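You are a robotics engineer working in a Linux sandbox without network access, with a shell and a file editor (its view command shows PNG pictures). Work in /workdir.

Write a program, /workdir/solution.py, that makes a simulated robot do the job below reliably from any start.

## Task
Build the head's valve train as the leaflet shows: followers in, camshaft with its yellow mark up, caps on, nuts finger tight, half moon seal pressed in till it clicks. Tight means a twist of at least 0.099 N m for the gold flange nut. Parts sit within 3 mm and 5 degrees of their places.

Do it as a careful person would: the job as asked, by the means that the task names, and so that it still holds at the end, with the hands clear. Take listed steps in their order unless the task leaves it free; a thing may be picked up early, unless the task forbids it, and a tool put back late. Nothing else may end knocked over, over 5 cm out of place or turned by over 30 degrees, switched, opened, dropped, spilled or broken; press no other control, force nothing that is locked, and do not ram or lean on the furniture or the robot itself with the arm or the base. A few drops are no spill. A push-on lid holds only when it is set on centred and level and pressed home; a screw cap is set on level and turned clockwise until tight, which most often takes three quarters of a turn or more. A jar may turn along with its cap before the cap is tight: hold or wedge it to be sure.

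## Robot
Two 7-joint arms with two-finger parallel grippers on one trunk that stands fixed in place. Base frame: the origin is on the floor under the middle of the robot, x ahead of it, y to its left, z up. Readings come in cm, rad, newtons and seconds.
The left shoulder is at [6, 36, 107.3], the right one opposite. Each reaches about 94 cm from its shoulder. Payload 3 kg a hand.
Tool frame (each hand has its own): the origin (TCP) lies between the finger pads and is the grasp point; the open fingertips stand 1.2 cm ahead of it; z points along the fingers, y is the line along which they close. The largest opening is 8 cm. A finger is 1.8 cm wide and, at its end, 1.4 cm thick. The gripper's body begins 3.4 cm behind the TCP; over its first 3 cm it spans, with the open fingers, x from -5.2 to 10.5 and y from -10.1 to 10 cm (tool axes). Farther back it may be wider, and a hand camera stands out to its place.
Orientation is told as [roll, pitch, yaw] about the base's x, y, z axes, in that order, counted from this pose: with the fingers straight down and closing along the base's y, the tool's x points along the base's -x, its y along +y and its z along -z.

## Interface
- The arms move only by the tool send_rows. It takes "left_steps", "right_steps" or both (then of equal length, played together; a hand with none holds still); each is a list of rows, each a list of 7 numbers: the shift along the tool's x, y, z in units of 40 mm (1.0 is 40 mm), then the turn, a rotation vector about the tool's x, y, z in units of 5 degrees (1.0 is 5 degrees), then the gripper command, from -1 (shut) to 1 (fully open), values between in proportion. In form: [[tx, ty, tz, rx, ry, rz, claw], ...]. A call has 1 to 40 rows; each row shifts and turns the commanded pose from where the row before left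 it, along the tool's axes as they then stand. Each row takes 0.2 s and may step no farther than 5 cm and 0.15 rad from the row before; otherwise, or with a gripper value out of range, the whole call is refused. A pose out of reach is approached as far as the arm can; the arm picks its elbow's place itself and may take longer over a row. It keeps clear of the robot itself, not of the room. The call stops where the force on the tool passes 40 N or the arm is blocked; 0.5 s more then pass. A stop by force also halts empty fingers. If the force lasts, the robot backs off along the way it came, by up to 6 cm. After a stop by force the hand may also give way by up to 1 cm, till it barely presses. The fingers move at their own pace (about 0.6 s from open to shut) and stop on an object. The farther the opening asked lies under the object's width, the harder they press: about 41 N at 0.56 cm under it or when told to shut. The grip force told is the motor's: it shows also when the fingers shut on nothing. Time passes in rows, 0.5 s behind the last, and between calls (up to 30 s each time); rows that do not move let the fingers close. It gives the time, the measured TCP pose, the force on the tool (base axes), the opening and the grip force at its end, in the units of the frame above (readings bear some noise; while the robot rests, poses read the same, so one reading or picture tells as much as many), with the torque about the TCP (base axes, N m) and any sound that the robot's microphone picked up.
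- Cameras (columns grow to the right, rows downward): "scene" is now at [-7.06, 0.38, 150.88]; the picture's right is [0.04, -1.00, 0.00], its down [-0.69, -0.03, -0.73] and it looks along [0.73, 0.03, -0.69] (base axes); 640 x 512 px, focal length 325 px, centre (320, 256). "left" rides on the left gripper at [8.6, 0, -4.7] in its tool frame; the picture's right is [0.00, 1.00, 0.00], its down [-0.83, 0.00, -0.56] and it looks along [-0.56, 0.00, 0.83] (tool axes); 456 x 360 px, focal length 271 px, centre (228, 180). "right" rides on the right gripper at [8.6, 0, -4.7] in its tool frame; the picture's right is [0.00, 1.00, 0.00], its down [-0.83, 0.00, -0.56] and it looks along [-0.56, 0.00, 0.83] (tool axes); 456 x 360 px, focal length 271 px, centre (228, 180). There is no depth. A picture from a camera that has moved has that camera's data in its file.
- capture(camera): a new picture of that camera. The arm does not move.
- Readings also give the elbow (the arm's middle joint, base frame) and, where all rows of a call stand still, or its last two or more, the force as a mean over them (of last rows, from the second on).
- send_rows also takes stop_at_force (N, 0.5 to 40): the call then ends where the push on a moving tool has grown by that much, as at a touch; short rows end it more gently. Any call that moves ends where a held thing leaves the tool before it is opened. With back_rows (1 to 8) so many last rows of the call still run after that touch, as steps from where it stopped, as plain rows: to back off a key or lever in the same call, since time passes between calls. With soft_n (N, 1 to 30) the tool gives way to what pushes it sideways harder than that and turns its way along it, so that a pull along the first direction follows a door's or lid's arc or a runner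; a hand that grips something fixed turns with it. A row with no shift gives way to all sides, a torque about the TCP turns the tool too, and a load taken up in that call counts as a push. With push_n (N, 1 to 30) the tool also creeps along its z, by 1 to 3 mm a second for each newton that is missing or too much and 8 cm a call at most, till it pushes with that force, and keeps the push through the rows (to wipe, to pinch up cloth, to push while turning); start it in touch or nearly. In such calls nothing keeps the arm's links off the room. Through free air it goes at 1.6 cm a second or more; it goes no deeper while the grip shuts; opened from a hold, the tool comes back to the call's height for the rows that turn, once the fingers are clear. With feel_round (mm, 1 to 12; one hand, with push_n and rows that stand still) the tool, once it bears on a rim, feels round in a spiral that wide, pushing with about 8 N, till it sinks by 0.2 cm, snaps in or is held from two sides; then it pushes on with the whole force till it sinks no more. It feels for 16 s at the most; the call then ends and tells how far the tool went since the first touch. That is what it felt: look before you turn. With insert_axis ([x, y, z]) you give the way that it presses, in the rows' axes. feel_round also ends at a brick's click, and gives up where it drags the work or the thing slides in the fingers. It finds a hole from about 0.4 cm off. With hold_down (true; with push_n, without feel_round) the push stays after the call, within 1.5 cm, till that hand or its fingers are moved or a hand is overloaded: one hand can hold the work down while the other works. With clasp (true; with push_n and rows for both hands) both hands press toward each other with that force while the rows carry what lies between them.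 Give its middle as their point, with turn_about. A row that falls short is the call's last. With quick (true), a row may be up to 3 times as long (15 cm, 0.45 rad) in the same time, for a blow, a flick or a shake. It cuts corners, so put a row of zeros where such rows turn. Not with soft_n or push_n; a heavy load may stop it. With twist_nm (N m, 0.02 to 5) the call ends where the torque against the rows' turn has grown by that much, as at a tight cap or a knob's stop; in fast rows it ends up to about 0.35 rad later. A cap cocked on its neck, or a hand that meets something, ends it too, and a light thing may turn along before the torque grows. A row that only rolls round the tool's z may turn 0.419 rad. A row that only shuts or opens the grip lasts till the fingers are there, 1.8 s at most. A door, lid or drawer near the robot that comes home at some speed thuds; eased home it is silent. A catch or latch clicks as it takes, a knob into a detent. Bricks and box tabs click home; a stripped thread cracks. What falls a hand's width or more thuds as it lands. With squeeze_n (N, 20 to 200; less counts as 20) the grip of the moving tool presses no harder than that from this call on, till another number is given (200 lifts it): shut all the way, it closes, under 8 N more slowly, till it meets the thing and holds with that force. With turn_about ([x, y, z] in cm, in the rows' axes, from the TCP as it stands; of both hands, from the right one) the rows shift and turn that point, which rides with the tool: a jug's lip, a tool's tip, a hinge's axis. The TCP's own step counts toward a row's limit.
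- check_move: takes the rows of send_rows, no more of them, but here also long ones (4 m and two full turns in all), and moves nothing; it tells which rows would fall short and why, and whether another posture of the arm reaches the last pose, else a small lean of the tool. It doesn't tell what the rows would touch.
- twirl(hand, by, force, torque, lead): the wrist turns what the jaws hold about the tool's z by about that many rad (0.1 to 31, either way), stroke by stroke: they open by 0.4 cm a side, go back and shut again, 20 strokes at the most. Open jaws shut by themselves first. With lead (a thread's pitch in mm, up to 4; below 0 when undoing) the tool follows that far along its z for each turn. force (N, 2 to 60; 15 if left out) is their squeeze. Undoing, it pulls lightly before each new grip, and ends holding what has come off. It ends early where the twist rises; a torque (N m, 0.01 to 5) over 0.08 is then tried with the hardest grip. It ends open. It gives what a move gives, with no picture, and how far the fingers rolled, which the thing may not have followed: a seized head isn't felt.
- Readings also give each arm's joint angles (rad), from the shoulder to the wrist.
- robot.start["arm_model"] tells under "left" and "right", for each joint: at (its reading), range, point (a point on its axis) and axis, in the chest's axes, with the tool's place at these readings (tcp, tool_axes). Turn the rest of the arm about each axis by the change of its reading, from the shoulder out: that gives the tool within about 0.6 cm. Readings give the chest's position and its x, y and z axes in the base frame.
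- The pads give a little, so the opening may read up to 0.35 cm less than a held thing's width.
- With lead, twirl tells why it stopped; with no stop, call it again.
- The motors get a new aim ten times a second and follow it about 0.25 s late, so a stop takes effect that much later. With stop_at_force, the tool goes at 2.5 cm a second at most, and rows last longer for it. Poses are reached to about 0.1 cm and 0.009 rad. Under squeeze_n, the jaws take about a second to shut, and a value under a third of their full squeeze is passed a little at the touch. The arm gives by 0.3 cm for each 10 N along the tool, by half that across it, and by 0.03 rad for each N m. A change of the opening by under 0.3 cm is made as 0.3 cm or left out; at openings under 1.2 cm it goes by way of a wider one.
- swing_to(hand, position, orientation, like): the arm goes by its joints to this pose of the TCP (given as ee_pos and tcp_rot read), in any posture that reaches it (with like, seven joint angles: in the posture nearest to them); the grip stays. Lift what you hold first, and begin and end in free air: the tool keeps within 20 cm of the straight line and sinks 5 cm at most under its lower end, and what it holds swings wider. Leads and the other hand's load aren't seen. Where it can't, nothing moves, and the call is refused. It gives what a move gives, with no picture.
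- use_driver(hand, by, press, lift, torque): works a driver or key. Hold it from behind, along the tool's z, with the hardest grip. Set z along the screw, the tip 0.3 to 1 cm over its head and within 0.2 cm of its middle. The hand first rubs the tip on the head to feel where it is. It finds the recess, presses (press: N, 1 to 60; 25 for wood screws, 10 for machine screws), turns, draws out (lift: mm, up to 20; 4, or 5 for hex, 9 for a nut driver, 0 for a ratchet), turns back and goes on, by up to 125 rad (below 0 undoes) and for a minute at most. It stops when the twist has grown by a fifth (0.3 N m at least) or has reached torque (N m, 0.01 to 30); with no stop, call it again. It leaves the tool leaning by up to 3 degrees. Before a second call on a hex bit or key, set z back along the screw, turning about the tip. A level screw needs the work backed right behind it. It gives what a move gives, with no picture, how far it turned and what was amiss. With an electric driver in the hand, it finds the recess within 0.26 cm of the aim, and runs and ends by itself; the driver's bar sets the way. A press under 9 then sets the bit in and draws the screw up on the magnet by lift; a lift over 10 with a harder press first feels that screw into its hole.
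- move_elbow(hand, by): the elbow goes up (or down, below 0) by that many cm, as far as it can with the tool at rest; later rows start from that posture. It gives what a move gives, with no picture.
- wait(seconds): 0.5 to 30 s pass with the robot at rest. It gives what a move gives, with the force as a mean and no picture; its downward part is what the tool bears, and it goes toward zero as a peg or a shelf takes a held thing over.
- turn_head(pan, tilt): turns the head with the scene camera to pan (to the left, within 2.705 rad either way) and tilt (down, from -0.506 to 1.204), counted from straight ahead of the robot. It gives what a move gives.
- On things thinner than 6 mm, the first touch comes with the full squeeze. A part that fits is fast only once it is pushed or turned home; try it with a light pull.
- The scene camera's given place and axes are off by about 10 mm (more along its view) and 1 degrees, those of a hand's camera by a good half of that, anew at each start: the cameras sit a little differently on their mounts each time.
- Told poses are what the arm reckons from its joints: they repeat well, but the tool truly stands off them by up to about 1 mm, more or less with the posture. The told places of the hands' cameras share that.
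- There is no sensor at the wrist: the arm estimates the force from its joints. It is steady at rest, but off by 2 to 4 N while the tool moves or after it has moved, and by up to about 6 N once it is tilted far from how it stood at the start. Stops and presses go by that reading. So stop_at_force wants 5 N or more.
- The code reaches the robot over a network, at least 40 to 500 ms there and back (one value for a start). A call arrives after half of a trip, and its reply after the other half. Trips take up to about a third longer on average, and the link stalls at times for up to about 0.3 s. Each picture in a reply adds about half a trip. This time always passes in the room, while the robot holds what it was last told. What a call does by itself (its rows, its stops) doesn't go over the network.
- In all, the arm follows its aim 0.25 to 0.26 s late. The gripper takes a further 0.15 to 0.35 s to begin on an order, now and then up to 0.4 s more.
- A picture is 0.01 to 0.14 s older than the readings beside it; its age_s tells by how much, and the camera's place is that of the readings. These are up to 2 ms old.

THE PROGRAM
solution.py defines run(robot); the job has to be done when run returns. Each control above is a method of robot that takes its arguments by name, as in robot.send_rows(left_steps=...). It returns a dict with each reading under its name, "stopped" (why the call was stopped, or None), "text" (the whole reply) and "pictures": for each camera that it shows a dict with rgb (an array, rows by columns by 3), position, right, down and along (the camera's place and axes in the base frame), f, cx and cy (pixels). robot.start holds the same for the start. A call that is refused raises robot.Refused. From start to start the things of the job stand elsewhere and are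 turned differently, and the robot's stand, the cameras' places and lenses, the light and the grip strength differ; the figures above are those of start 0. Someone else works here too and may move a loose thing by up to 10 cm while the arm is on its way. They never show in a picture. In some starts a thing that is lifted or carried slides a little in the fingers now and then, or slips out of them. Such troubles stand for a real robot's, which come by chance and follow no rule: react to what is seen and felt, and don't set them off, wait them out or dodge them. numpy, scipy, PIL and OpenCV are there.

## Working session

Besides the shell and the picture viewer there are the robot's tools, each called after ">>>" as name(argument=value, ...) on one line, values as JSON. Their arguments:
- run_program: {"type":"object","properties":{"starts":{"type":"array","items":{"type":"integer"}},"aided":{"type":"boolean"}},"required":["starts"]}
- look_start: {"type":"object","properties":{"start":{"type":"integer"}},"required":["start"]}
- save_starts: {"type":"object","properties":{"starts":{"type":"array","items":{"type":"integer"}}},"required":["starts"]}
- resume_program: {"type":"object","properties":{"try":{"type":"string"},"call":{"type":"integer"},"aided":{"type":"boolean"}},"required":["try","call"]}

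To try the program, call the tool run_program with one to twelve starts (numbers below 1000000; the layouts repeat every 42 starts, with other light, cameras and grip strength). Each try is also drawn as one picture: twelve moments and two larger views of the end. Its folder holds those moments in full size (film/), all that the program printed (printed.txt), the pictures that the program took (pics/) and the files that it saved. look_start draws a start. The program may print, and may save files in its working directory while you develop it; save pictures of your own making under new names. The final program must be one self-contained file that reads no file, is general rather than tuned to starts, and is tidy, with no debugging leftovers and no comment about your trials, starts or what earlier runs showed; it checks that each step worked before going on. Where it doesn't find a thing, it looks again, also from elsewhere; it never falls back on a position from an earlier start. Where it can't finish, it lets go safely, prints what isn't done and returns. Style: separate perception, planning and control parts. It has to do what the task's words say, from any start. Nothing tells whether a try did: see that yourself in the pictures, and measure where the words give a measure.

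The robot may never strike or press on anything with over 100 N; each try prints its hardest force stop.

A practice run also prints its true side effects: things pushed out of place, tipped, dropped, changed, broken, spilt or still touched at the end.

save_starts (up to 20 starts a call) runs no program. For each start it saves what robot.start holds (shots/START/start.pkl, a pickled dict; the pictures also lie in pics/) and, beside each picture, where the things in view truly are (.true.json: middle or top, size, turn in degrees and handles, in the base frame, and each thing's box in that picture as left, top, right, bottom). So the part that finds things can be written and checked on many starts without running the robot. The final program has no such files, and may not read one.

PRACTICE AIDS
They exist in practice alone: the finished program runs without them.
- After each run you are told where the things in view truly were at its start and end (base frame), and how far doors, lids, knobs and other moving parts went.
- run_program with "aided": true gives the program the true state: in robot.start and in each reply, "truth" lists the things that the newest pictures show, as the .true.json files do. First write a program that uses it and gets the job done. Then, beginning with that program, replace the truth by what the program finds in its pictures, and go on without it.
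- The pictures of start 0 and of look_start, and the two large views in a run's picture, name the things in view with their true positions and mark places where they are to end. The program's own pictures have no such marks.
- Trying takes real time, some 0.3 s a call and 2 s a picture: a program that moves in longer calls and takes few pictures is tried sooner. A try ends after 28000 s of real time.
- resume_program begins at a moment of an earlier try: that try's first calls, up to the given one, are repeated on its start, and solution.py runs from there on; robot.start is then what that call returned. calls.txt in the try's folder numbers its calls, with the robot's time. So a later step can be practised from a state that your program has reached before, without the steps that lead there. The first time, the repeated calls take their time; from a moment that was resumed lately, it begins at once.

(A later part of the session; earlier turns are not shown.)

>>> run_program(starts=[0,1,7,14,16,21], aided=true)

```text
start 0: the program ran to its end; ended at 9695 s after 2597 calls; force stops 2, the hardest at 50 N; side effects: cam follower on the floor; picture: runs/031_start0/film.png
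truly, at the start (base frame, cm): cam follower middle [65.1, 27.5, 74.3], turned -95.0 degrees; cam follower middle [64.6, 21.3, 74.3], turned -95.0 degrees; cam follower middle [71.1, 26.9, 74.3], turned -95.0 degrees; cam follower middle [70.5, 20.8, 74.3], turned -95.0 degrees; cam follower middle [77.1, 26.4, 74.3], turned -95.0 degrees; cam follower middle [76.5, 20.2, 74.3], turned -95.0 degrees; new camshaft middle [64.5, -1.0, 76.2], turned -90.0 degrees; cam cap middle [70.5, -27.6, 73.8], turned -2.0 degrees; cam cap middle [75.1, -27.8, 73.8], turned -2.0 degrees; cam cap middle [79.7, -27.9, 73.8], turned -2.0 degrees; gold flange nut middle [61.4, -22.9, 73.3], turned -92.0 degrees; gold flange nut middle [61.3, -27.4, 73.3], turned -92.0 degrees; gold flange nut middle [61.2, -31.9, 73.3], turned -92.0 degrees; gold flange nut middle [66.0, -23.0, 73.3], turned -92.0 degrees; gold flange nut middle [65.9, -27.5, 73.3], turned -92.0 degrees; gold flange nut middle [65.8, -32.0, 73.3], turned -92.0 degrees
truly, at the end (base frame, cm): cam follower middle [79.5, -3.7, 81.0], turned 73.0 degrees; cam follower middle [79.5, -13.3, 81.0], turned -135.0 degrees; cam follower middle [79.7, 11.5, 82.3], turned -98.0 degrees; cam follower middle [77.0, 26.4, 74.3], turned -95.0 degrees; cam follower middle [76.5, 20.2, 74.3], turned -95.0 degrees; new camshaft middle [64.5, -1.0, 76.2], turned -90.0 degrees; cam cap middle [70.5, -27.6, 73.8], turned -2.0 degrees; cam cap middle [75.1, -27.8, 73.8], turned -2.0 degrees; cam cap middle [79.7, -27.9, 73.8], turned -2.0 degrees; gold flange nut middle [61.4, -22.9, 73.3], turned -92.0 degrees; gold flange nut middle [61.3, -27.4, 73.3], turned -92.0 degrees; gold flange nut middle [61.2, -31.9, 73.3], turned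 -92.0 degrees; gold flange nut middle [66.0, -23.0, 73.3], turned -92.0 degrees; gold flange nut middle [65.9, -27.5, 73.3], turned -92.0 degrees; gold flange nut middle [65.8, -32.0, 73.3], turned -92.0 degrees; half moon seal middle [86.2, -28.1, 73.7], turned -92.0 degrees
[158] forced drop
[527] forced drop
[1066] the fingers did not get the follower properly
[1550] the fingers did not get the follower properly
[2068] the fingers did not get the follower properly
[2448] no way to bring the follower to its place
[2998] the part left the fingers
[3145] forced drop
[3166] no way to bring the follower to its place
[3198] no way to bring the follower to its place
[3666] no way to bring the follower to its place
[4259] no way to bring the follower to its place
[4833] the fingers did not get the follower properly
[4899] the follower is not where it was
[4964] the follower is not where it was
[5392] no way to bring the follower to its place
[5976] the fingers did not get the follower properly
[6374] the fingers did not get the follower properly
[6938] the fingers did not get the follower properly
[7643] no way to bring the follower to its place
[8164] the fingers did not get the follower properly
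[8648] no way to bring the follower to its place
[9177] no way to bring the follower to its place
[9684] stopped: gave up on a follower
[9695] not done: 3 x follower
[9695] not done: 1 x camshaft
[9695] not done: 3 x cap
[9695] not done: 6 x nut
[9695] not done: 1 x seal

start 1: the program ran to its end; ended at 3084 s after 776 calls; force stops 0; side effects: none; picture: runs/031_start1/film.png
truly, at the start (base frame, cm): cam follower middle [62.9, 28.1, 74.3], turned -95.0 degrees; cam follower middle [62.4, 21.9, 74.3], turned -95.0 degrees; cam follower middle [68.8, 27.6, 74.3], turned -95.0 degrees; cam follower middle [68.3, 21.4, 74.3], turned -95.0 degrees; cam follower middle [74.8, 27.1, 74.3], turned -95.0 degrees; cam follower middle [74.3, 20.9, 74.3], turned -95.0 degrees; new camshaft middle [64.8, -0.2, 76.2], turned -88.0 degrees; cam cap middle [69.8, -27.8, 73.8], turned 3.0 degrees; cam cap middle [74.4, -27.5, 73.8], turned 3.0 degrees; cam cap middle [79.0, -27.2, 73.8], turned 3.0 degrees; gold flange nut middle [60.3, -23.8, 73.3], turned -87.0 degrees; gold flange nut middle [60.6, -28.3, 73.3], turned -87.0 degrees; gold flange nut middle [60.9, -32.8, 73.3], turned -87.0 degrees; gold flange nut middle [64.9, -23.6, 73.3], turned -87.0 degrees; gold flange nut middle [65.2, -28.1, 73.3], turned -87.0 degrees; gold flange nut middle [65.5, -32.6, 73.3], turned -87.0 degrees
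truly, at the end (base frame, cm): cam follower middle [62.9, 28.1, 74.3], turned -95.0 degrees; cam follower middle [71.9, -18.3, 73.5], turned 3.0 degrees; cam follower middle [68.8, 27.6, 74.3], turned -95.0 degrees; cam follower middle [68.3, 21.4, 74.3], turned -95.0 degrees; cam follower middle [74.8, 27.1, 74.3], turned -95.0 degrees; cam follower middle [74.3, 20.9, 74.3], turned -95.0 degrees; new camshaft middle [64.8, -0.2, 76.2], turned -88.0 degrees; cam cap middle [69.8, -27.8, 73.8], turned 3.0 degrees; cam cap middle [74.4, -27.5, 73.8], turned 3.0 degrees; cam cap middle [79.0, -27.2, 73.8], turned 3.0 degrees; gold flange nut middle [65.5, -32.6, 73.3], turned -87.0 degrees; half moon seal middle [85.5, -26.8, 73.7], turned -87.0 degrees; black boot middle [62.3, -49.5, 74.6], turned -90.0 degrees
[182] forced drop
[237] no way to bring the follower to its place
[304] no way to bring the follower to its place
[738] the fingers did not get the follower properly
[1066] the right arm falls short
[1077] the right arm falls short
[1090] the right arm falls short
[1101] the right arm falls short
[1112] the right arm falls short
[1125] the right arm falls short
[1137] the right arm falls short
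[1148] something is in the way at the follower
[1491] the fingers did not get the follower properly
[2259] forced drop
[2352] forced drop
[3076] stopped: gave up on a follower
[3084] not done: 6 x follower
[3084] not done: 1 x camshaft
[3084] not done: 3 x cap
[3084] not done: 6 x nut
[3084] not done: 1 x seal

start 7: the program ran to its end; ended at 7590 s after 1985 calls; force stops 0; side effects: cam follower on the floor; picture: runs/031_start7/film.png
truly, at the start (base frame, cm): cam follower middle [64.3, 35.8, 74.3], turned -86.0 degrees; cam follower middle [64.7, 29.6, 74.3], turned -86.0 degrees; cam follower middle [70.3, 36.2, 74.3], turned -86.0 degrees; cam follower middle [70.7, 30.0, 74.3], turned -86.0 degrees; cam follower middle [76.3, 36.6, 74.3], turned -86.0 degrees; cam follower middle [76.7, 30.4, 74.3], turned -86.0 degrees; new camshaft middle [64.1, 7.4, 76.2], turned -87.0 degrees; cam cap middle [68.9, -17.1, 73.8], turned -1.0 degrees; cam cap middle [73.5, -17.2, 73.8], turned -1.0 degrees; cam cap middle [78.1, -17.2, 73.8], turned -1.0 degrees; gold flange nut middle [59.8, -12.5, 73.3], turned -91.0 degrees; gold flange nut middle [59.7, -17.0, 73.3], turned -91.0 degrees; gold flange nut middle [59.7, -21.5, 73.3], turned -91.0 degrees; gold flange nut middle [64.4, -12.6, 73.3], turned -91.0 degrees; gold flange nut middle [64.3, -17.1, 73.3], turned -91.0 degrees; gold flange nut middle [64.3, -21.6, 73.3], turned -91.0 degrees
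truly, at the end (base frame, cm): cam follower middle [79.5, 11.7, 81.0], turned -58.0 degrees; cam follower middle [79.5, -3.3, 81.0], turned 4.0 degrees; cam follower middle [79.5, 6.3, 81.0], turned -106.0 degrees; cam follower middle [79.5, 2.1, 81.0], turned -105.0 degrees; cam follower middle [58.6, -28.6, 1.5], turned -61.0 degrees; cam follower middle [76.7, 30.4, 74.3], turned -86.0 degrees; new camshaft middle [64.1, 7.4, 76.2], turned -87.0 degrees; cam cap middle [68.9, -17.1, 73.8], turned -1.0 degrees; cam cap middle [73.5, -17.2, 73.8], turned -1.0 degrees; cam cap middle [78.1, -17.2, 73.8], turned -1.0 degrees; half moon seal middle [84.6, -17.3, 73.7], turned -91.0 degrees
[215] forced drop
[496] forced drop
[560] forced drop
[641] forced drop
[728] forced drop
[1153] no way to bring the follower to its place
[1614] no way to bring the follower to its place
[2145] the fingers did not get the follower properly
[2841] no way to bring the follower to its place
[3413] no way to bring the follower to its place
[3844] no way to bring the follower to its place
[4436] no way to bring the follower to its place
[4942] no way to bring the follower to its place
[5470] no way to bring the follower to its place
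[6017] no way to bring the follower to its place
[6560] no way to bring the follower to its place
[7087] the fingers did not get the follower properly
[7582] stopped: gave up on a follower
[7589] not done: 2 x follower
[7589] not done: 1 x camshaft
[7589] not done: 3 x cap
[7589] not done: 6 x nut
[7589] not done: 1 x seal

start 14: the program ran to its end; ended at 7796 s after 2052 calls; force stops 1, the hardest at 40 N; side effects: none; picture: runs/031_start14/film.png
truly, at the start (base frame, cm): cam follower middle [72.2, 17.0, 74.3], turned -103.0 degrees; cam follower middle [70.8, 11.0, 74.3], turned -103.0 degrees; cam follower middle [78.0, 15.7, 74.3], turned -103.0 degrees; cam follower middle [76.6, 9.6, 74.3], turned -103.0 degrees; cam follower middle [83.9, 14.3, 74.3], turned -103.0 degrees; cam follower middle [82.5, 8.3, 74.3], turned -103.0 degrees; new camshaft middle [61.7, -12.8, 76.2], turned -91.0 degrees; cam cap middle [71.5, -36.8, 73.8], turned 0.0 degrees; cam cap middle [76.1, -36.8, 73.8], turned 0.0 degrees; cam cap middle [80.7, -36.9, 73.8], turned 0.0 degrees; gold flange nut middle [62.3, -32.2, 73.3], turned -90.0 degrees; gold flange nut middle [62.3, -36.7, 73.3], turned -90.0 degrees; gold flange nut middle [62.2, -41.2, 73.3], turned -90.0 degrees; gold flange nut middle [66.9, -32.3, 73.3], turned -90.0 degrees; gold flange nut middle [66.9, -36.8, 73.3], turned -90.0 degrees; gold flange nut middle [66.8, -41.3, 73.3], turned -90.0 degrees
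truly, at the end (base frame, cm): cam follower middle [79.5, -17.9, 81.0], turned -150.0 degrees; cam follower middle [79.5, -23.3, 81.0], turned 2.0 degrees; cam follower middle [66.3, 12.1, 73.5], turned 104.0 degrees; cam follower middle [76.6, 9.6, 74.3], turned -103.0 degrees; cam follower middle [83.8, 14.3, 74.3], turned -103.0 degrees; cam follower middle [82.5, 8.3, 74.3], turned -103.0 degrees; new camshaft middle [61.7, -12.8, 76.2], turned -91.0 degrees; cam cap middle [71.5, -36.8, 73.8], turned 0.0 degrees; cam cap middle [76.1, -36.8, 73.8], turned 0.0 degrees; cam cap middle [80.7, -36.9, 73.8], turned 0.0 degrees; gold flange nut middle [62.3, -36.7, 73.3], turned -90.0 degrees; gold flange nut middle [62.2, -41.2, 73.3], turned -90.0 degrees; gold flange nut middle [66.9, -32.3, 73.3], turned -90.0 degrees; gold flange nut middle [66.9, -36.8, 73.3], turned -90.0 degrees; gold flange nut middle [66.8, -41.3, 73.3], turned -90.0 degrees; half moon seal middle [87.2, -36.9, 73.7], turned -90.0 degrees
[171] forced drop
[532] forced drop
[1123] no way to bring the follower to its place
[1172] no way to bring the follower to its place
[1220] no way to bring the follower to its place
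[1708] nothing bears the follower there
[1740] forced drop
[2281] forced drop
[2347] forced drop
[2619] forced drop
[2711] forced drop
[2988] forced drop
[3191] the fingers did not get the follower properly
[3674] the fingers did not get the follower properly
[3776] the fingers did not get the follower properly
[4298] forced drop
[4720] the fingers did not get the follower properly
[5166] no way to bring the follower to its place
[5548] the fingers did not get the follower properly
[6082] no way to bring the follower to its place
[6518] the fingers did not get the follower properly
[6917] the fingers did not get the follower properly
[7404] the fingers did not get the follower properly
[7787] stopped: gave up on a follower
[7796] not done: 4 x follower
[7796] not done: 1 x camshaft
[7796] not done: 3 x cap
[7796] not done: 6 x nut
[7796] not done: 1 x seal

start 16: the program ran to its end; ended at 5112 s after 1432 calls; force stops 0; side effects: cam follower on the floor; picture: runs/031_start16/film.png
truly, at the start (base frame, cm): cam follower middle [57.7, -10.5, 74.3], turned -78.0 degrees; cam follower middle [59.0, -16.6, 74.3], turned -78.0 degrees; cam follower middle [63.6, -9.3, 74.3], turned -78.0 degrees; cam follower middle [64.9, -15.3, 74.3], turned -78.0 degrees; cam follower middle [69.5, -8.0, 74.3], turned -78.0 degrees; cam follower middle [70.7, -14.1, 74.3], turned -78.0 degrees; new camshaft middle [49.5, -37.4, 76.2], turned -95.0 degrees; cam cap middle [56.5, -61.8, 73.8], turned -1.0 degrees; cam cap middle [61.1, -61.8, 73.8], turned -1.0 degrees; cam cap middle [65.7, -61.9, 73.8], turned -1.0 degrees; gold flange nut middle [47.4, -57.1, 73.3], turned -91.0 degrees; gold flange nut middle [47.3, -61.6, 73.3], turned -91.0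 degrees; gold flange nut middle [47.2, -66.1, 73.3], turned -91.0 degrees; gold flange nut middle [52.0, -57.2, 73.3], turned -91.0 degrees; gold flange nut middle [51.9, -61.7, 73.3], turned -91.0 degrees; gold flange nut middle [51.8, -66.2, 73.3], turned -91.0 degrees
truly, at the end (base frame, cm): cam follower middle [64.5, -48.3, 81.0], turned -105.0 degrees; cam follower middle [64.5, -33.3, 81.0], turned -146.0 degrees; cam follower middle [64.5, -42.9, 81.0], turned -60.0 degrees; cam follower middle [64.5, -38.7, 81.0], turned 95.0 degrees; cam follower middle [48.4, 8.9, 1.5], turned 83.0 degrees; cam follower middle [70.7, -14.1, 74.3], turned -78.0 degrees; new camshaft middle [49.3, -37.4, 76.2], turned -95.0 degrees; cam cap middle [56.5, -61.8, 73.8], turned -1.0 degrees; cam cap middle [61.1, -61.8, 73.8], turned -1.0 degrees; cam cap middle [65.7, -61.9, 73.8], turned -1.0 degrees; gold flange nut middle [52.0, -57.2, 73.3], turned -91.0 degrees; gold flange nut middle [51.9, -61.7, 73.3], turned -91.0 degrees; gold flange nut middle [51.8, -66.2, 73.3], turned -91.0 degrees; half moon seal middle [72.2, -62.0, 73.7], turned -91.0 degrees; red ignition lead middle [62.6, -72.1, 73.8]; blue ignition lead middle [62.6, -75.8, 73.8]
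 the measured one
[4884] the left arm was stopped on its way: stopped in row 23 (left hand): the arm was blocked; the commanded pose is now the measured one
[4898] the left arm was stopped on its way: stopped in row 23 (left hand): the arm was blocked; the commanded pose is now the measured one
[4913] the left arm was stopped on its way: stopped in row 23 (left hand): the arm was blocked; the commanded pose is now the measured one
[4928] the left arm was stopped on its way: stopped in row 23 (left hand): the arm was blocked; the commanded pose is now the measured one
[4943] the left arm was stopped on its way: stopped in row 23 (left hand): the arm was blocked; the commanded pose is now the measured one
[4958] the left arm was stopped on its way: stopped in row 23 (left hand): the arm was blocked; the commanded pose is now the measured one
[4973] the left arm was stopped on its way: stopped in row 23 (left hand): the arm was blocked (hand on something outside); the commanded pose is now the measured one
[4988] the left arm was stopped on its way: stopped in row 23 (left hand): the arm was blocked (hand on something outside); the commanded pose is now the measured one
[5002] the left arm was stopped on its way: stopped in row 23 (left hand): the arm was blocked (hand on something outside); the commanded pose is now the measured one
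[5017] the left arm was stopped on its way: stopped in row 23 (left hand): the arm was blocked; the commanded pose is now the measured one
[5031] the left arm was stopped on its way: stopped in row 23 (left hand): the arm was blocked; the commanded pose is now the measured one
[5046] the left arm was stopped on its way: stopped in row 23 (left hand): the arm was blocked; the commanded pose is now the measured one
[5060] the left arm was stopped on its way: stopped in row 23 (left hand): the arm was blocked; the commanded pose is now the measured one
[5075] the left arm was stopped on its way: stopped in row 23 (left hand): the arm was blocked; the commanded pose is now the measured one
[5089] the left arm was stopped on its way: stopped in row 23 (left hand): the arm was blocked; the commanded pose is now the measured one
[5104] the left arm was stopped on its way: stopped in row 23 (left hand): the arm was blocked; the commanded pose is now the measured one
[5104] stopped: gave up on a follower
[5112] not done: 2 x follower
[5112] not done: 1 x camshaft
[5112] not done: 3 x cap
[5112] not done: 6 x nut
[5112] not done: 1 x seal

start 21: the program ran to its end; ended at 6971 s after 1705 calls; force stops 2, the hardest at 51 N; side effects: none; picture: runs/031_start21/film.png
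truly, at the start (base frame, cm): cam follower middle [62.8, 26.4, 74.3], turned -89.0 degrees; cam follower middle [63.0, 20.2, 74.3], turned -89.0 degrees; cam follower middle [68.8, 26.5, 74.3], turned -89.0 degrees; cam follower middle [69.0, 20.4, 74.3], turned -89.0 degrees; cam follower middle [74.8, 26.7, 74.3], turned -89.0 degrees; cam follower middle [75.0, 20.5, 74.3], turned -89.0 degrees; new camshaft middle [63.6, -1.4, 76.2], turned -82.0 degrees; cam cap middle [74.1, -26.3, 73.8], turned 2.0 degrees; cam cap middle [78.7, -26.1, 73.8], turned 2.0 degrees; cam cap middle [83.3, -26.0, 73.8], turned 2.0 degrees; gold flange nut middle [64.8, -22.1, 73.3], turned -88.0 degrees; gold flange nut middle [64.9, -26.6, 73.3], turned -88.0 degrees; gold flange nut middle [65.1, -31.1, 73.3], turned -88.0 degrees; gold flange nut middle [69.4, -22.0, 73.3], turned -88.0 degrees; gold flange nut middle [69.5, -26.5, 73.3], turned -88.0 degrees; gold flange nut middle [69.7, -30.9, 73.3], turned -88.0 degrees
truly, at the end (base frame, cm): cam follower middle [79.3, -8.1, 82.3], turned -41.0 degrees; cam follower middle [79.5, -13.3, 81.0], turned -45.0 degrees; cam follower middle [68.8, 26.6, 74.3], turned -89.0 degrees; cam follower middle [69.0, 20.4, 74.3], turned -89.0 degrees; cam follower middle [74.8, 26.7, 74.3], turned -89.0 degrees; cam follower middle [75.0, 20.5, 74.3], turned -89.0 degrees; new camshaft middle [63.6, -1.4, 76.2], turned -82.0 degrees; cam cap middle [74.1, -26.3, 73.8], turned 2.0 degrees; cam cap middle [78.7, -26.1, 73.8], turned 2.0 degrees; cam cap middle [83.3, -26.0, 73.8], turned 2.0 degrees; gold flange nut middle [69.7, -30.9, 73.3], turned -88.0 degrees; half moon seal middle [89.8, -25.7, 73.7], turned -88.0 degrees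; black boot middle [62.3, -49.5, 74.6], turned -90.0 degrees
[222] forced drop
[318] forced drop
[372] no way to bring the follower to its place
[440] no way to bring the follower to its place
[546] no way to bring the follower to its place
[922] the fingers did not get the follower properly
[1037] the fingers did not get the follower properly
[1232] the fingers did not get the follower properly
[1412] the fingers did not get the follower properly
[2152] no way to bring the follower to its place
[2759] no way to bring the follower to its place
[3362] no way to bring the follower to its place
[4062] no way to bring the follower to its place
[4857] no way to bring the follower to its place
[5626] the fingers did not get the follower properly
[6320] the fingers did not get the follower properly
[6950] stopped: gave up on a follower
[6970] not done: 5 x follower
[6970] not done: 1 x camshaft
[6970] not done: 3 x cap
[6970] not done: 6 x nut
[6970] not done: 1 x seal
```

```bash
cd /workdir; cat > dev/brief.sh <<'E'
#!/bin/bash
# brief.sh RUN from to
grep -E "DROP|IDENT|PRINT|< plan|< inspect|squeeze_n': (60|25)|> recover|OFF AIM|blocked|passed" runs/$1/log.txt | sed -E 's/ +/ /g; s/ cpu [0-9.]+//; s/follower/F/g; s/-?0\.0 -?0\.0\)/)/g' | awk -v a=${2:-0} -v b=${3:-99999} '{t=$0; sub(/^\[ ?/,"",t); t=t+0; if (t>=a && t<=b) print}' | cut -c1-${4:-210}
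E
chmod +x dev/brief.sh; dev/brief.sh 031_start0 150 1600
```

```text
[ 158.0] DROP F from [-15.09 22.27 -9.66] at [ -0.34 -10.05 7.03]
[ 158.0] PRINT forced drop
[ 158.0] > recover F [ -0.34 -10.05 7.03]
[ 204.8] IDENT F [-0.29 -7.18 -0.72] [24, 25, 26, 27, 28] -> [ 0.04 -6.64 -1.79] tilt 57 TRUE ['[ 0.02 -6.75 -1.7 ] tilt 58']
[ 204.8] < inspect [1.378, F(-0.03 -7.72 -2.51 | 168.5 11.6 56.1)]
[ 204.8] < plan [F(-0.03 -7.72 -2.51 | 168.5 11.6 56.1), Leg[right take(0.04 -6.01 -0.54 | 83.8 5.0 -3.3) leave(-19.97 17.48 -8.77 | -30.0 -2) last=False w=3.0 cost=10.08]]
[ 229.2] #85 right 3 {'squeeze_n': 60} (0.06 -6.03 -0.52 | 83.7 5.1 -3.0) gap 2.89 F [2.1, 0.5, 0.1] | 
[ 246.7] > recover F [-19.97 17.52 -10.48] [[-19.97 17.52 -10.48]]
[ 279.2] IDENT F [-19.97 17.52 -10.48] [31, 32, 33, 34, 35] -> [-21.52 18.96 -10.74] tilt 3 TRUE ['[-21.55 18.7 -10.8 ] tilt 0', '[-21.39 18.92 -10.76] tilt 0']
[ 279.2] < inspect [1.528, F(-21.59 18.95 -12.04 | 5.7 3.2 -0.2)]
[ 279.2] < plan [F(-21.59 18.95 -12.04 | 5.7 3.2 -0.2), Leg[right take(-21.46 18.97 -9.78 | 95.2 -7.8 3.2) leave(0.00 -12.30 -0.94 | 90.0 -8.0 0.0) last=True w=3.0 cost=0.62]]
[ 311.5] < plan [F(-21.73 18.76 -12.00 | 5.7 3.2 -0.2), Leg[right take(-21.60 18.78 -9.74 | 95.2 -7.8 3.2) leave(0.00 -12.30 -0.94 | 90.0 -8.0 0.0) last=True w=3.0 cost=0.61]]
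[ 318.3] #114 right 3 {'squeeze_n': 60} (-21.58 18.80 -9.74 | 95.4 -7.8 3.3) gap 2.92 F [0.3, -0.2, 1.1] | 
[ 347.4] < plan [F(-14.21 28.43 -10.81 | 0.0 ), Leg[left take(-14.21 28.43 -8.59 | -50.0 5.0 0.0) leave(-20.00 17.50 -9.83 | -60.0 5.0 0.0) last=False w=3.0 cost=3.37]]
[ 369.1] < plan [F(-14.22 28.56 -10.95 | 7.1 ), Leg[left take(-14.22 28.56 -8.73 | -52.9 5.0 0.0) leave(-20.00 17.50 -9.83 | -60.0 5.0 0.0) last=False w=3.0 cost=3.37]]
[ 377.2] #136 left 3 {'squeeze_n': 60} (-14.21 28.50 -8.68 | -52.9 4.7 -0.2) gap 2.92 F [-0.9, -0.6, -0.8] | 
[ 389.9] < plan [F(-19.97 17.42 -11.96 | -60.0 0.2 -0.1), Leg[right take(-19.96 17.41 -9.74 | 90.0 4.9 0.2) leave(0.00 -6.90 -0.98 | 90.0 5.0 0.0) last=True w=3.0 cost=1.07]]
[ 397.9] OFF AIM (-19.07 75.11 27.94 | -10.3 ) (-19.23 75.36 27.58 | -10.4 -0.2 -0.3) [-0.761, 0.335, 0.169, 1.506, -0.051, 1.307, -0.761] [-0.6, 1.5, -0.3]
[ 412.5] < plan [F(-20.10 17.19 -11.98 | -60.0 0.2 -0.1), Leg[right take(-20.09 17.19 -9.75 | 100.0 4.8 0.2) leave(0.00 -6.90 -0.98 | 90.0 5.0 0.0) last=True w=3.0 cost=1.09]]
[ 421.0] #154 right 3 {'squeeze_n': 60} (-20.07 17.19 -9.73 | 100.2 4.9 0.2) gap 2.9 F [0.0, 0.4, -0.1] | 
[ 450.4] < plan [F(-8.82 21.75 -10.75 | 7.1 ), Leg[left take(-8.82 21.75 -8.53 | -32.9 5.0 0.0) leave(-20.10 17.19 -9.76 | -50.0 5.0 0.0) last=False w=3.0 cost=4.35]]
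[ 472.2] < plan [F(-8.86 21.84 -10.96 | 7.1 ), Leg[left take(-8.86 21.84 -8.74 | -32.9 5.0 0.0) leave(-20.10 17.19 -9.76 | -50.0 5.0 0.0) last=False w=3.0 cost=4.35]]
[ 480.3] #176 left 3 {'squeeze_n': 60} (-8.82 21.87 -8.75 | -32.8 5.0 0.1) gap 2.92 F [-1.5, 0.7, -0.1] | 
[ 494.1] < plan [F(-20.01 17.18 -11.95 | -50.1 -0.2 -0.2), Leg[right take(-20.01 17.19 -9.34 | 109.9 -7.8 0.1) leave(0.00 -2.70 -0.59 | 90.0 -8.0 0.0) last=True w=3.0 cost=2.44]]
[ 513.9] < plan [F(-20.24 16.99 -12.01 | -50.1 -0.2 -0.2), Leg[right take(-20.24 17.01 -9.39 | 149.9 -7.9 0.2) leave(0.00 -2.70 -0.59 | 90.0 -8.0 0.0) last=True w=3.0 cost=2.46]]
[ 521.4] #193 right 3 {'squeeze_n': 60} (-20.30 17.00 -9.43 | 149.9 -8.0 0.3) gap 2.88 F [-0.3, -0.9, 0.3] | 
[ 527.4] DROP F from [-20.24 17. -10.71] at [-14.78 12.95 7.16]
[ 527.4] PRINT forced drop
[ 527.4] > recover F [-14.78 12.95 7.16]
[ 584.9] IDENT F [-11.36 20.08 -10.23] [56, 57, 58, 59, 60] -> [-12.55 18.02 -10.21] tilt 82 TRUE []
[ 584.9] < inspect [0.356, F(-12.68 16.74 -10.39 | 175.3 -9.6 82.2)]
[ 641.0] IDENT F [-16.19 26.54 -10.22] [61, 62, 63, 64, 65] -> [-17.09 26.93 -9.95] tilt 25 TRUE []
[ 641.0] < inspect [0.108, F(-16.66 26.58 -11.13 | -129.2 0.0 25.0)]
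[ 694.4] IDENT F [-16.75 20.53 -10.25] [66, 67, 68, 69, 70] -> [-15.76 18.52 -9.48] tilt 111 TRUE []
[ 694.4] < inspect [0.260, F(-15.90 17.31 -9.02 | 171.8 -4.2 110.6)]
[ 737.2] IDENT F [-12.91 20.57 -10.25] [72, 73, 74, 75, 76] -> [-14.75 22.33 -10.95] tilt 0 TRUE []
[ 737.2] < inspect [0.000, F(-14.75 22.33 -12.25 | -2.1 )]
[ 793.5] IDENT F [ -9.68 -8.01 -10.26] [78, 79, 80, 81, 82] -> [-7.91 -8.7 -9.16] tilt 93 TRUE []
[ 793.5] < inspect [0.366, F(-7.92 -7.40 -9.08 | 2.2 25.3 93.8)]
[ 861.2] IDENT F [-24.4 -12.36 -10.21] [84, 85, 86, 87, 88] -> [-25.29 -10.14 -10.77] tilt 164 TRUE []
[ 861.2] < inspect [0.300, F(-25.64 -10.02 -9.52 | 68.2 -0.9 163.7)]
[ 924.0] IDENT F [ -1.34 -13.6 -0.7 ] [90, 91, 92, 93, 94] -> [ -0.23 -11.91 -1.49] tilt 89 TRUE ['[ 0.03 -12.35 -3.1 ] tilt 0']
[ 924.0] < inspect [0.707, F(-1.53 -11.91 -1.52 | 90.1 5.7 88.9)]
[ 967.9] IDENT F [-23.27 -5.45 -10.26] [95, 96, 97, 98, 99] -> [-25.24 -4.3 -10.59] tilt 104 TRUE []
[ 967.9] < inspect [0.321, F(-25.25 -5.56 -10.27 | 179.0 -1.5 104.0)]
[ 1007.0] IDENT F [-2.01 -8.05 -0.74] [100, 101, 102, 103, 104] -> [-0.43 -7.13 -1.82] tilt 70 TRUE ['[ 0.02 -6.95 -3.1 ] tilt 0']
[ 1007.0] < inspect [0.517, F(0.79 -7.20 -2.27 | -93.3 0.0 70.0)]
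[ 1038.2] < plan [F(-1.53 -11.91 -1.52 | 90.1 5.7 88.9), Leg[right take(-0.27 -12.21 -0.65 | 90.6 -20.0 -1.1) leave(-13.98 -35.75 -9.67 | -90.0 ) last=False w=2.6 cost=15.88]]
[ 1062.1] #330 right 3 {'squeeze_n': 60} (-0.29 -12.19 -0.32 | 90.6 -19.9 -1.2) gap 0.0 F [-0.1, -0.2, 8.4] | 
[ 1065.6] PRINT the fingers did not get the F properly
[ 1065.6] > recover F [ -0.32 -12.2 3.85]
[ 1116.1] IDENT F [ -1.17 -13.59 -0.77] [108, 109, 110, 111, 112] -> [ -0.52 -12.19 -1.79] tilt 48 TRUE ['[ 0.03 -12.35 -3.1 ] tilt 0']
[ 1116.1] < inspect [0.640, F(-1.46 -11.97 -2.66 | 76.7 0.0 48.0)]
[ 1166.5] IDENT F [ -1.67 -10.95 -0.78] [113, 114, 115, 116, 117] -> [ -0.09 -12.08 -1.32] tilt 74 TRUE ['[ -0.07 -12.3 -3.06] tilt 0']
[ 1166.5] < inspect [0.693, F(-0.08 -13.33 -1.68 | -180.0 2.0 74.0)]
[ 1205.0] IDENT F [-11.04 20.13 -10.19] [119, 120, 121, 122, 123] -> [-10.48 18.21 -9.18] tilt 114 TRUE []
[ 1205.0] < inspect [0.333, F(-10.62 17.03 -8.66 | 172.9 -0.6 113.8)]
[ 1260.0] IDENT F [ -9.64 -7.3 -10.23] [124, 125, 126, 127, 128] -> [-7.71 -7.92 -9.36] tilt 70 TRUE []
[ 1260.0] < inspect [0.326, F(-8.94 -7.89 -9.80 | 88.7 0.0 70.0)]
[ 1318.5] IDENT F [-13.32 26.15 -10.23] [129, 130, 131, 132, 133] -> [-14.14 28.43 -10.93] tilt 0 TRUE []
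[ 1318.5] < inspect [0.000, F(-14.14 28.43 -12.23 | 6.5 )]
[ 1375.3] IDENT F [-12.8 20.54 -10.25] [138, 139, 140, 141, 142] -> [-14.66 22.26 -10.8 ] tilt 0 TRUE []
[ 1375.3] < inspect [0.000, F(-14.66 22.26 -12.10 | 6.7 )]
[ 1416.2] IDENT F [-15.67 26.51 -10.23] [143, 144, 145, 146, 147] -> [-16.25 25.56 -10.48] tilt 70 TRUE []
[ 1416.2] < inspect [0.067, F(-15.03 25.52 -10.93 | -92.0 0.0 70.0)]
[ 1453.1] IDENT F [ -7.71 20.01 -10.19] [148, 149, 150, 151, 152] -> [ -8.75 21.69 -11.02] tilt 0 TRUE []
[ 1453.1] < inspect [0.000, F(-8.75 21.69 -12.32 | 5.3 )]
[ 1516.0] IDENT F [-16.82 20.59 -10.21] [154, 155, 156, 157, 158] -> [-16.35 18.9 -9.83] tilt 110 TRUE []
[ 1516.0] < inspect [0.248, F(-16.46 17.68 -9.39 | 174.7 0.0 110.0)]
[ 1516.0] < plan [F(-0.08 -13.33 -1.68 | -180.0 2.0 74.0), Leg[right take(-0.11 -12.67 -0.62 | 89.9 5.0 -2.0) leave(-14.00 -36.59 -9.70 | 90.0 -2) last=False w=3.0 cost=11.71]]
[ 1547.2] #457 right 3 {'squeeze_n': 60} (-0.08 -12.69 -0.43 | 89.9 4.9 -1.8) gap 0.0 F [-0.4, 0.1, 3.8] | 
[ 1550.3] PRINT the fingers did not get the F properly
[ 1550.3] > recover F [ -0.1 -12.65 3.93]
```

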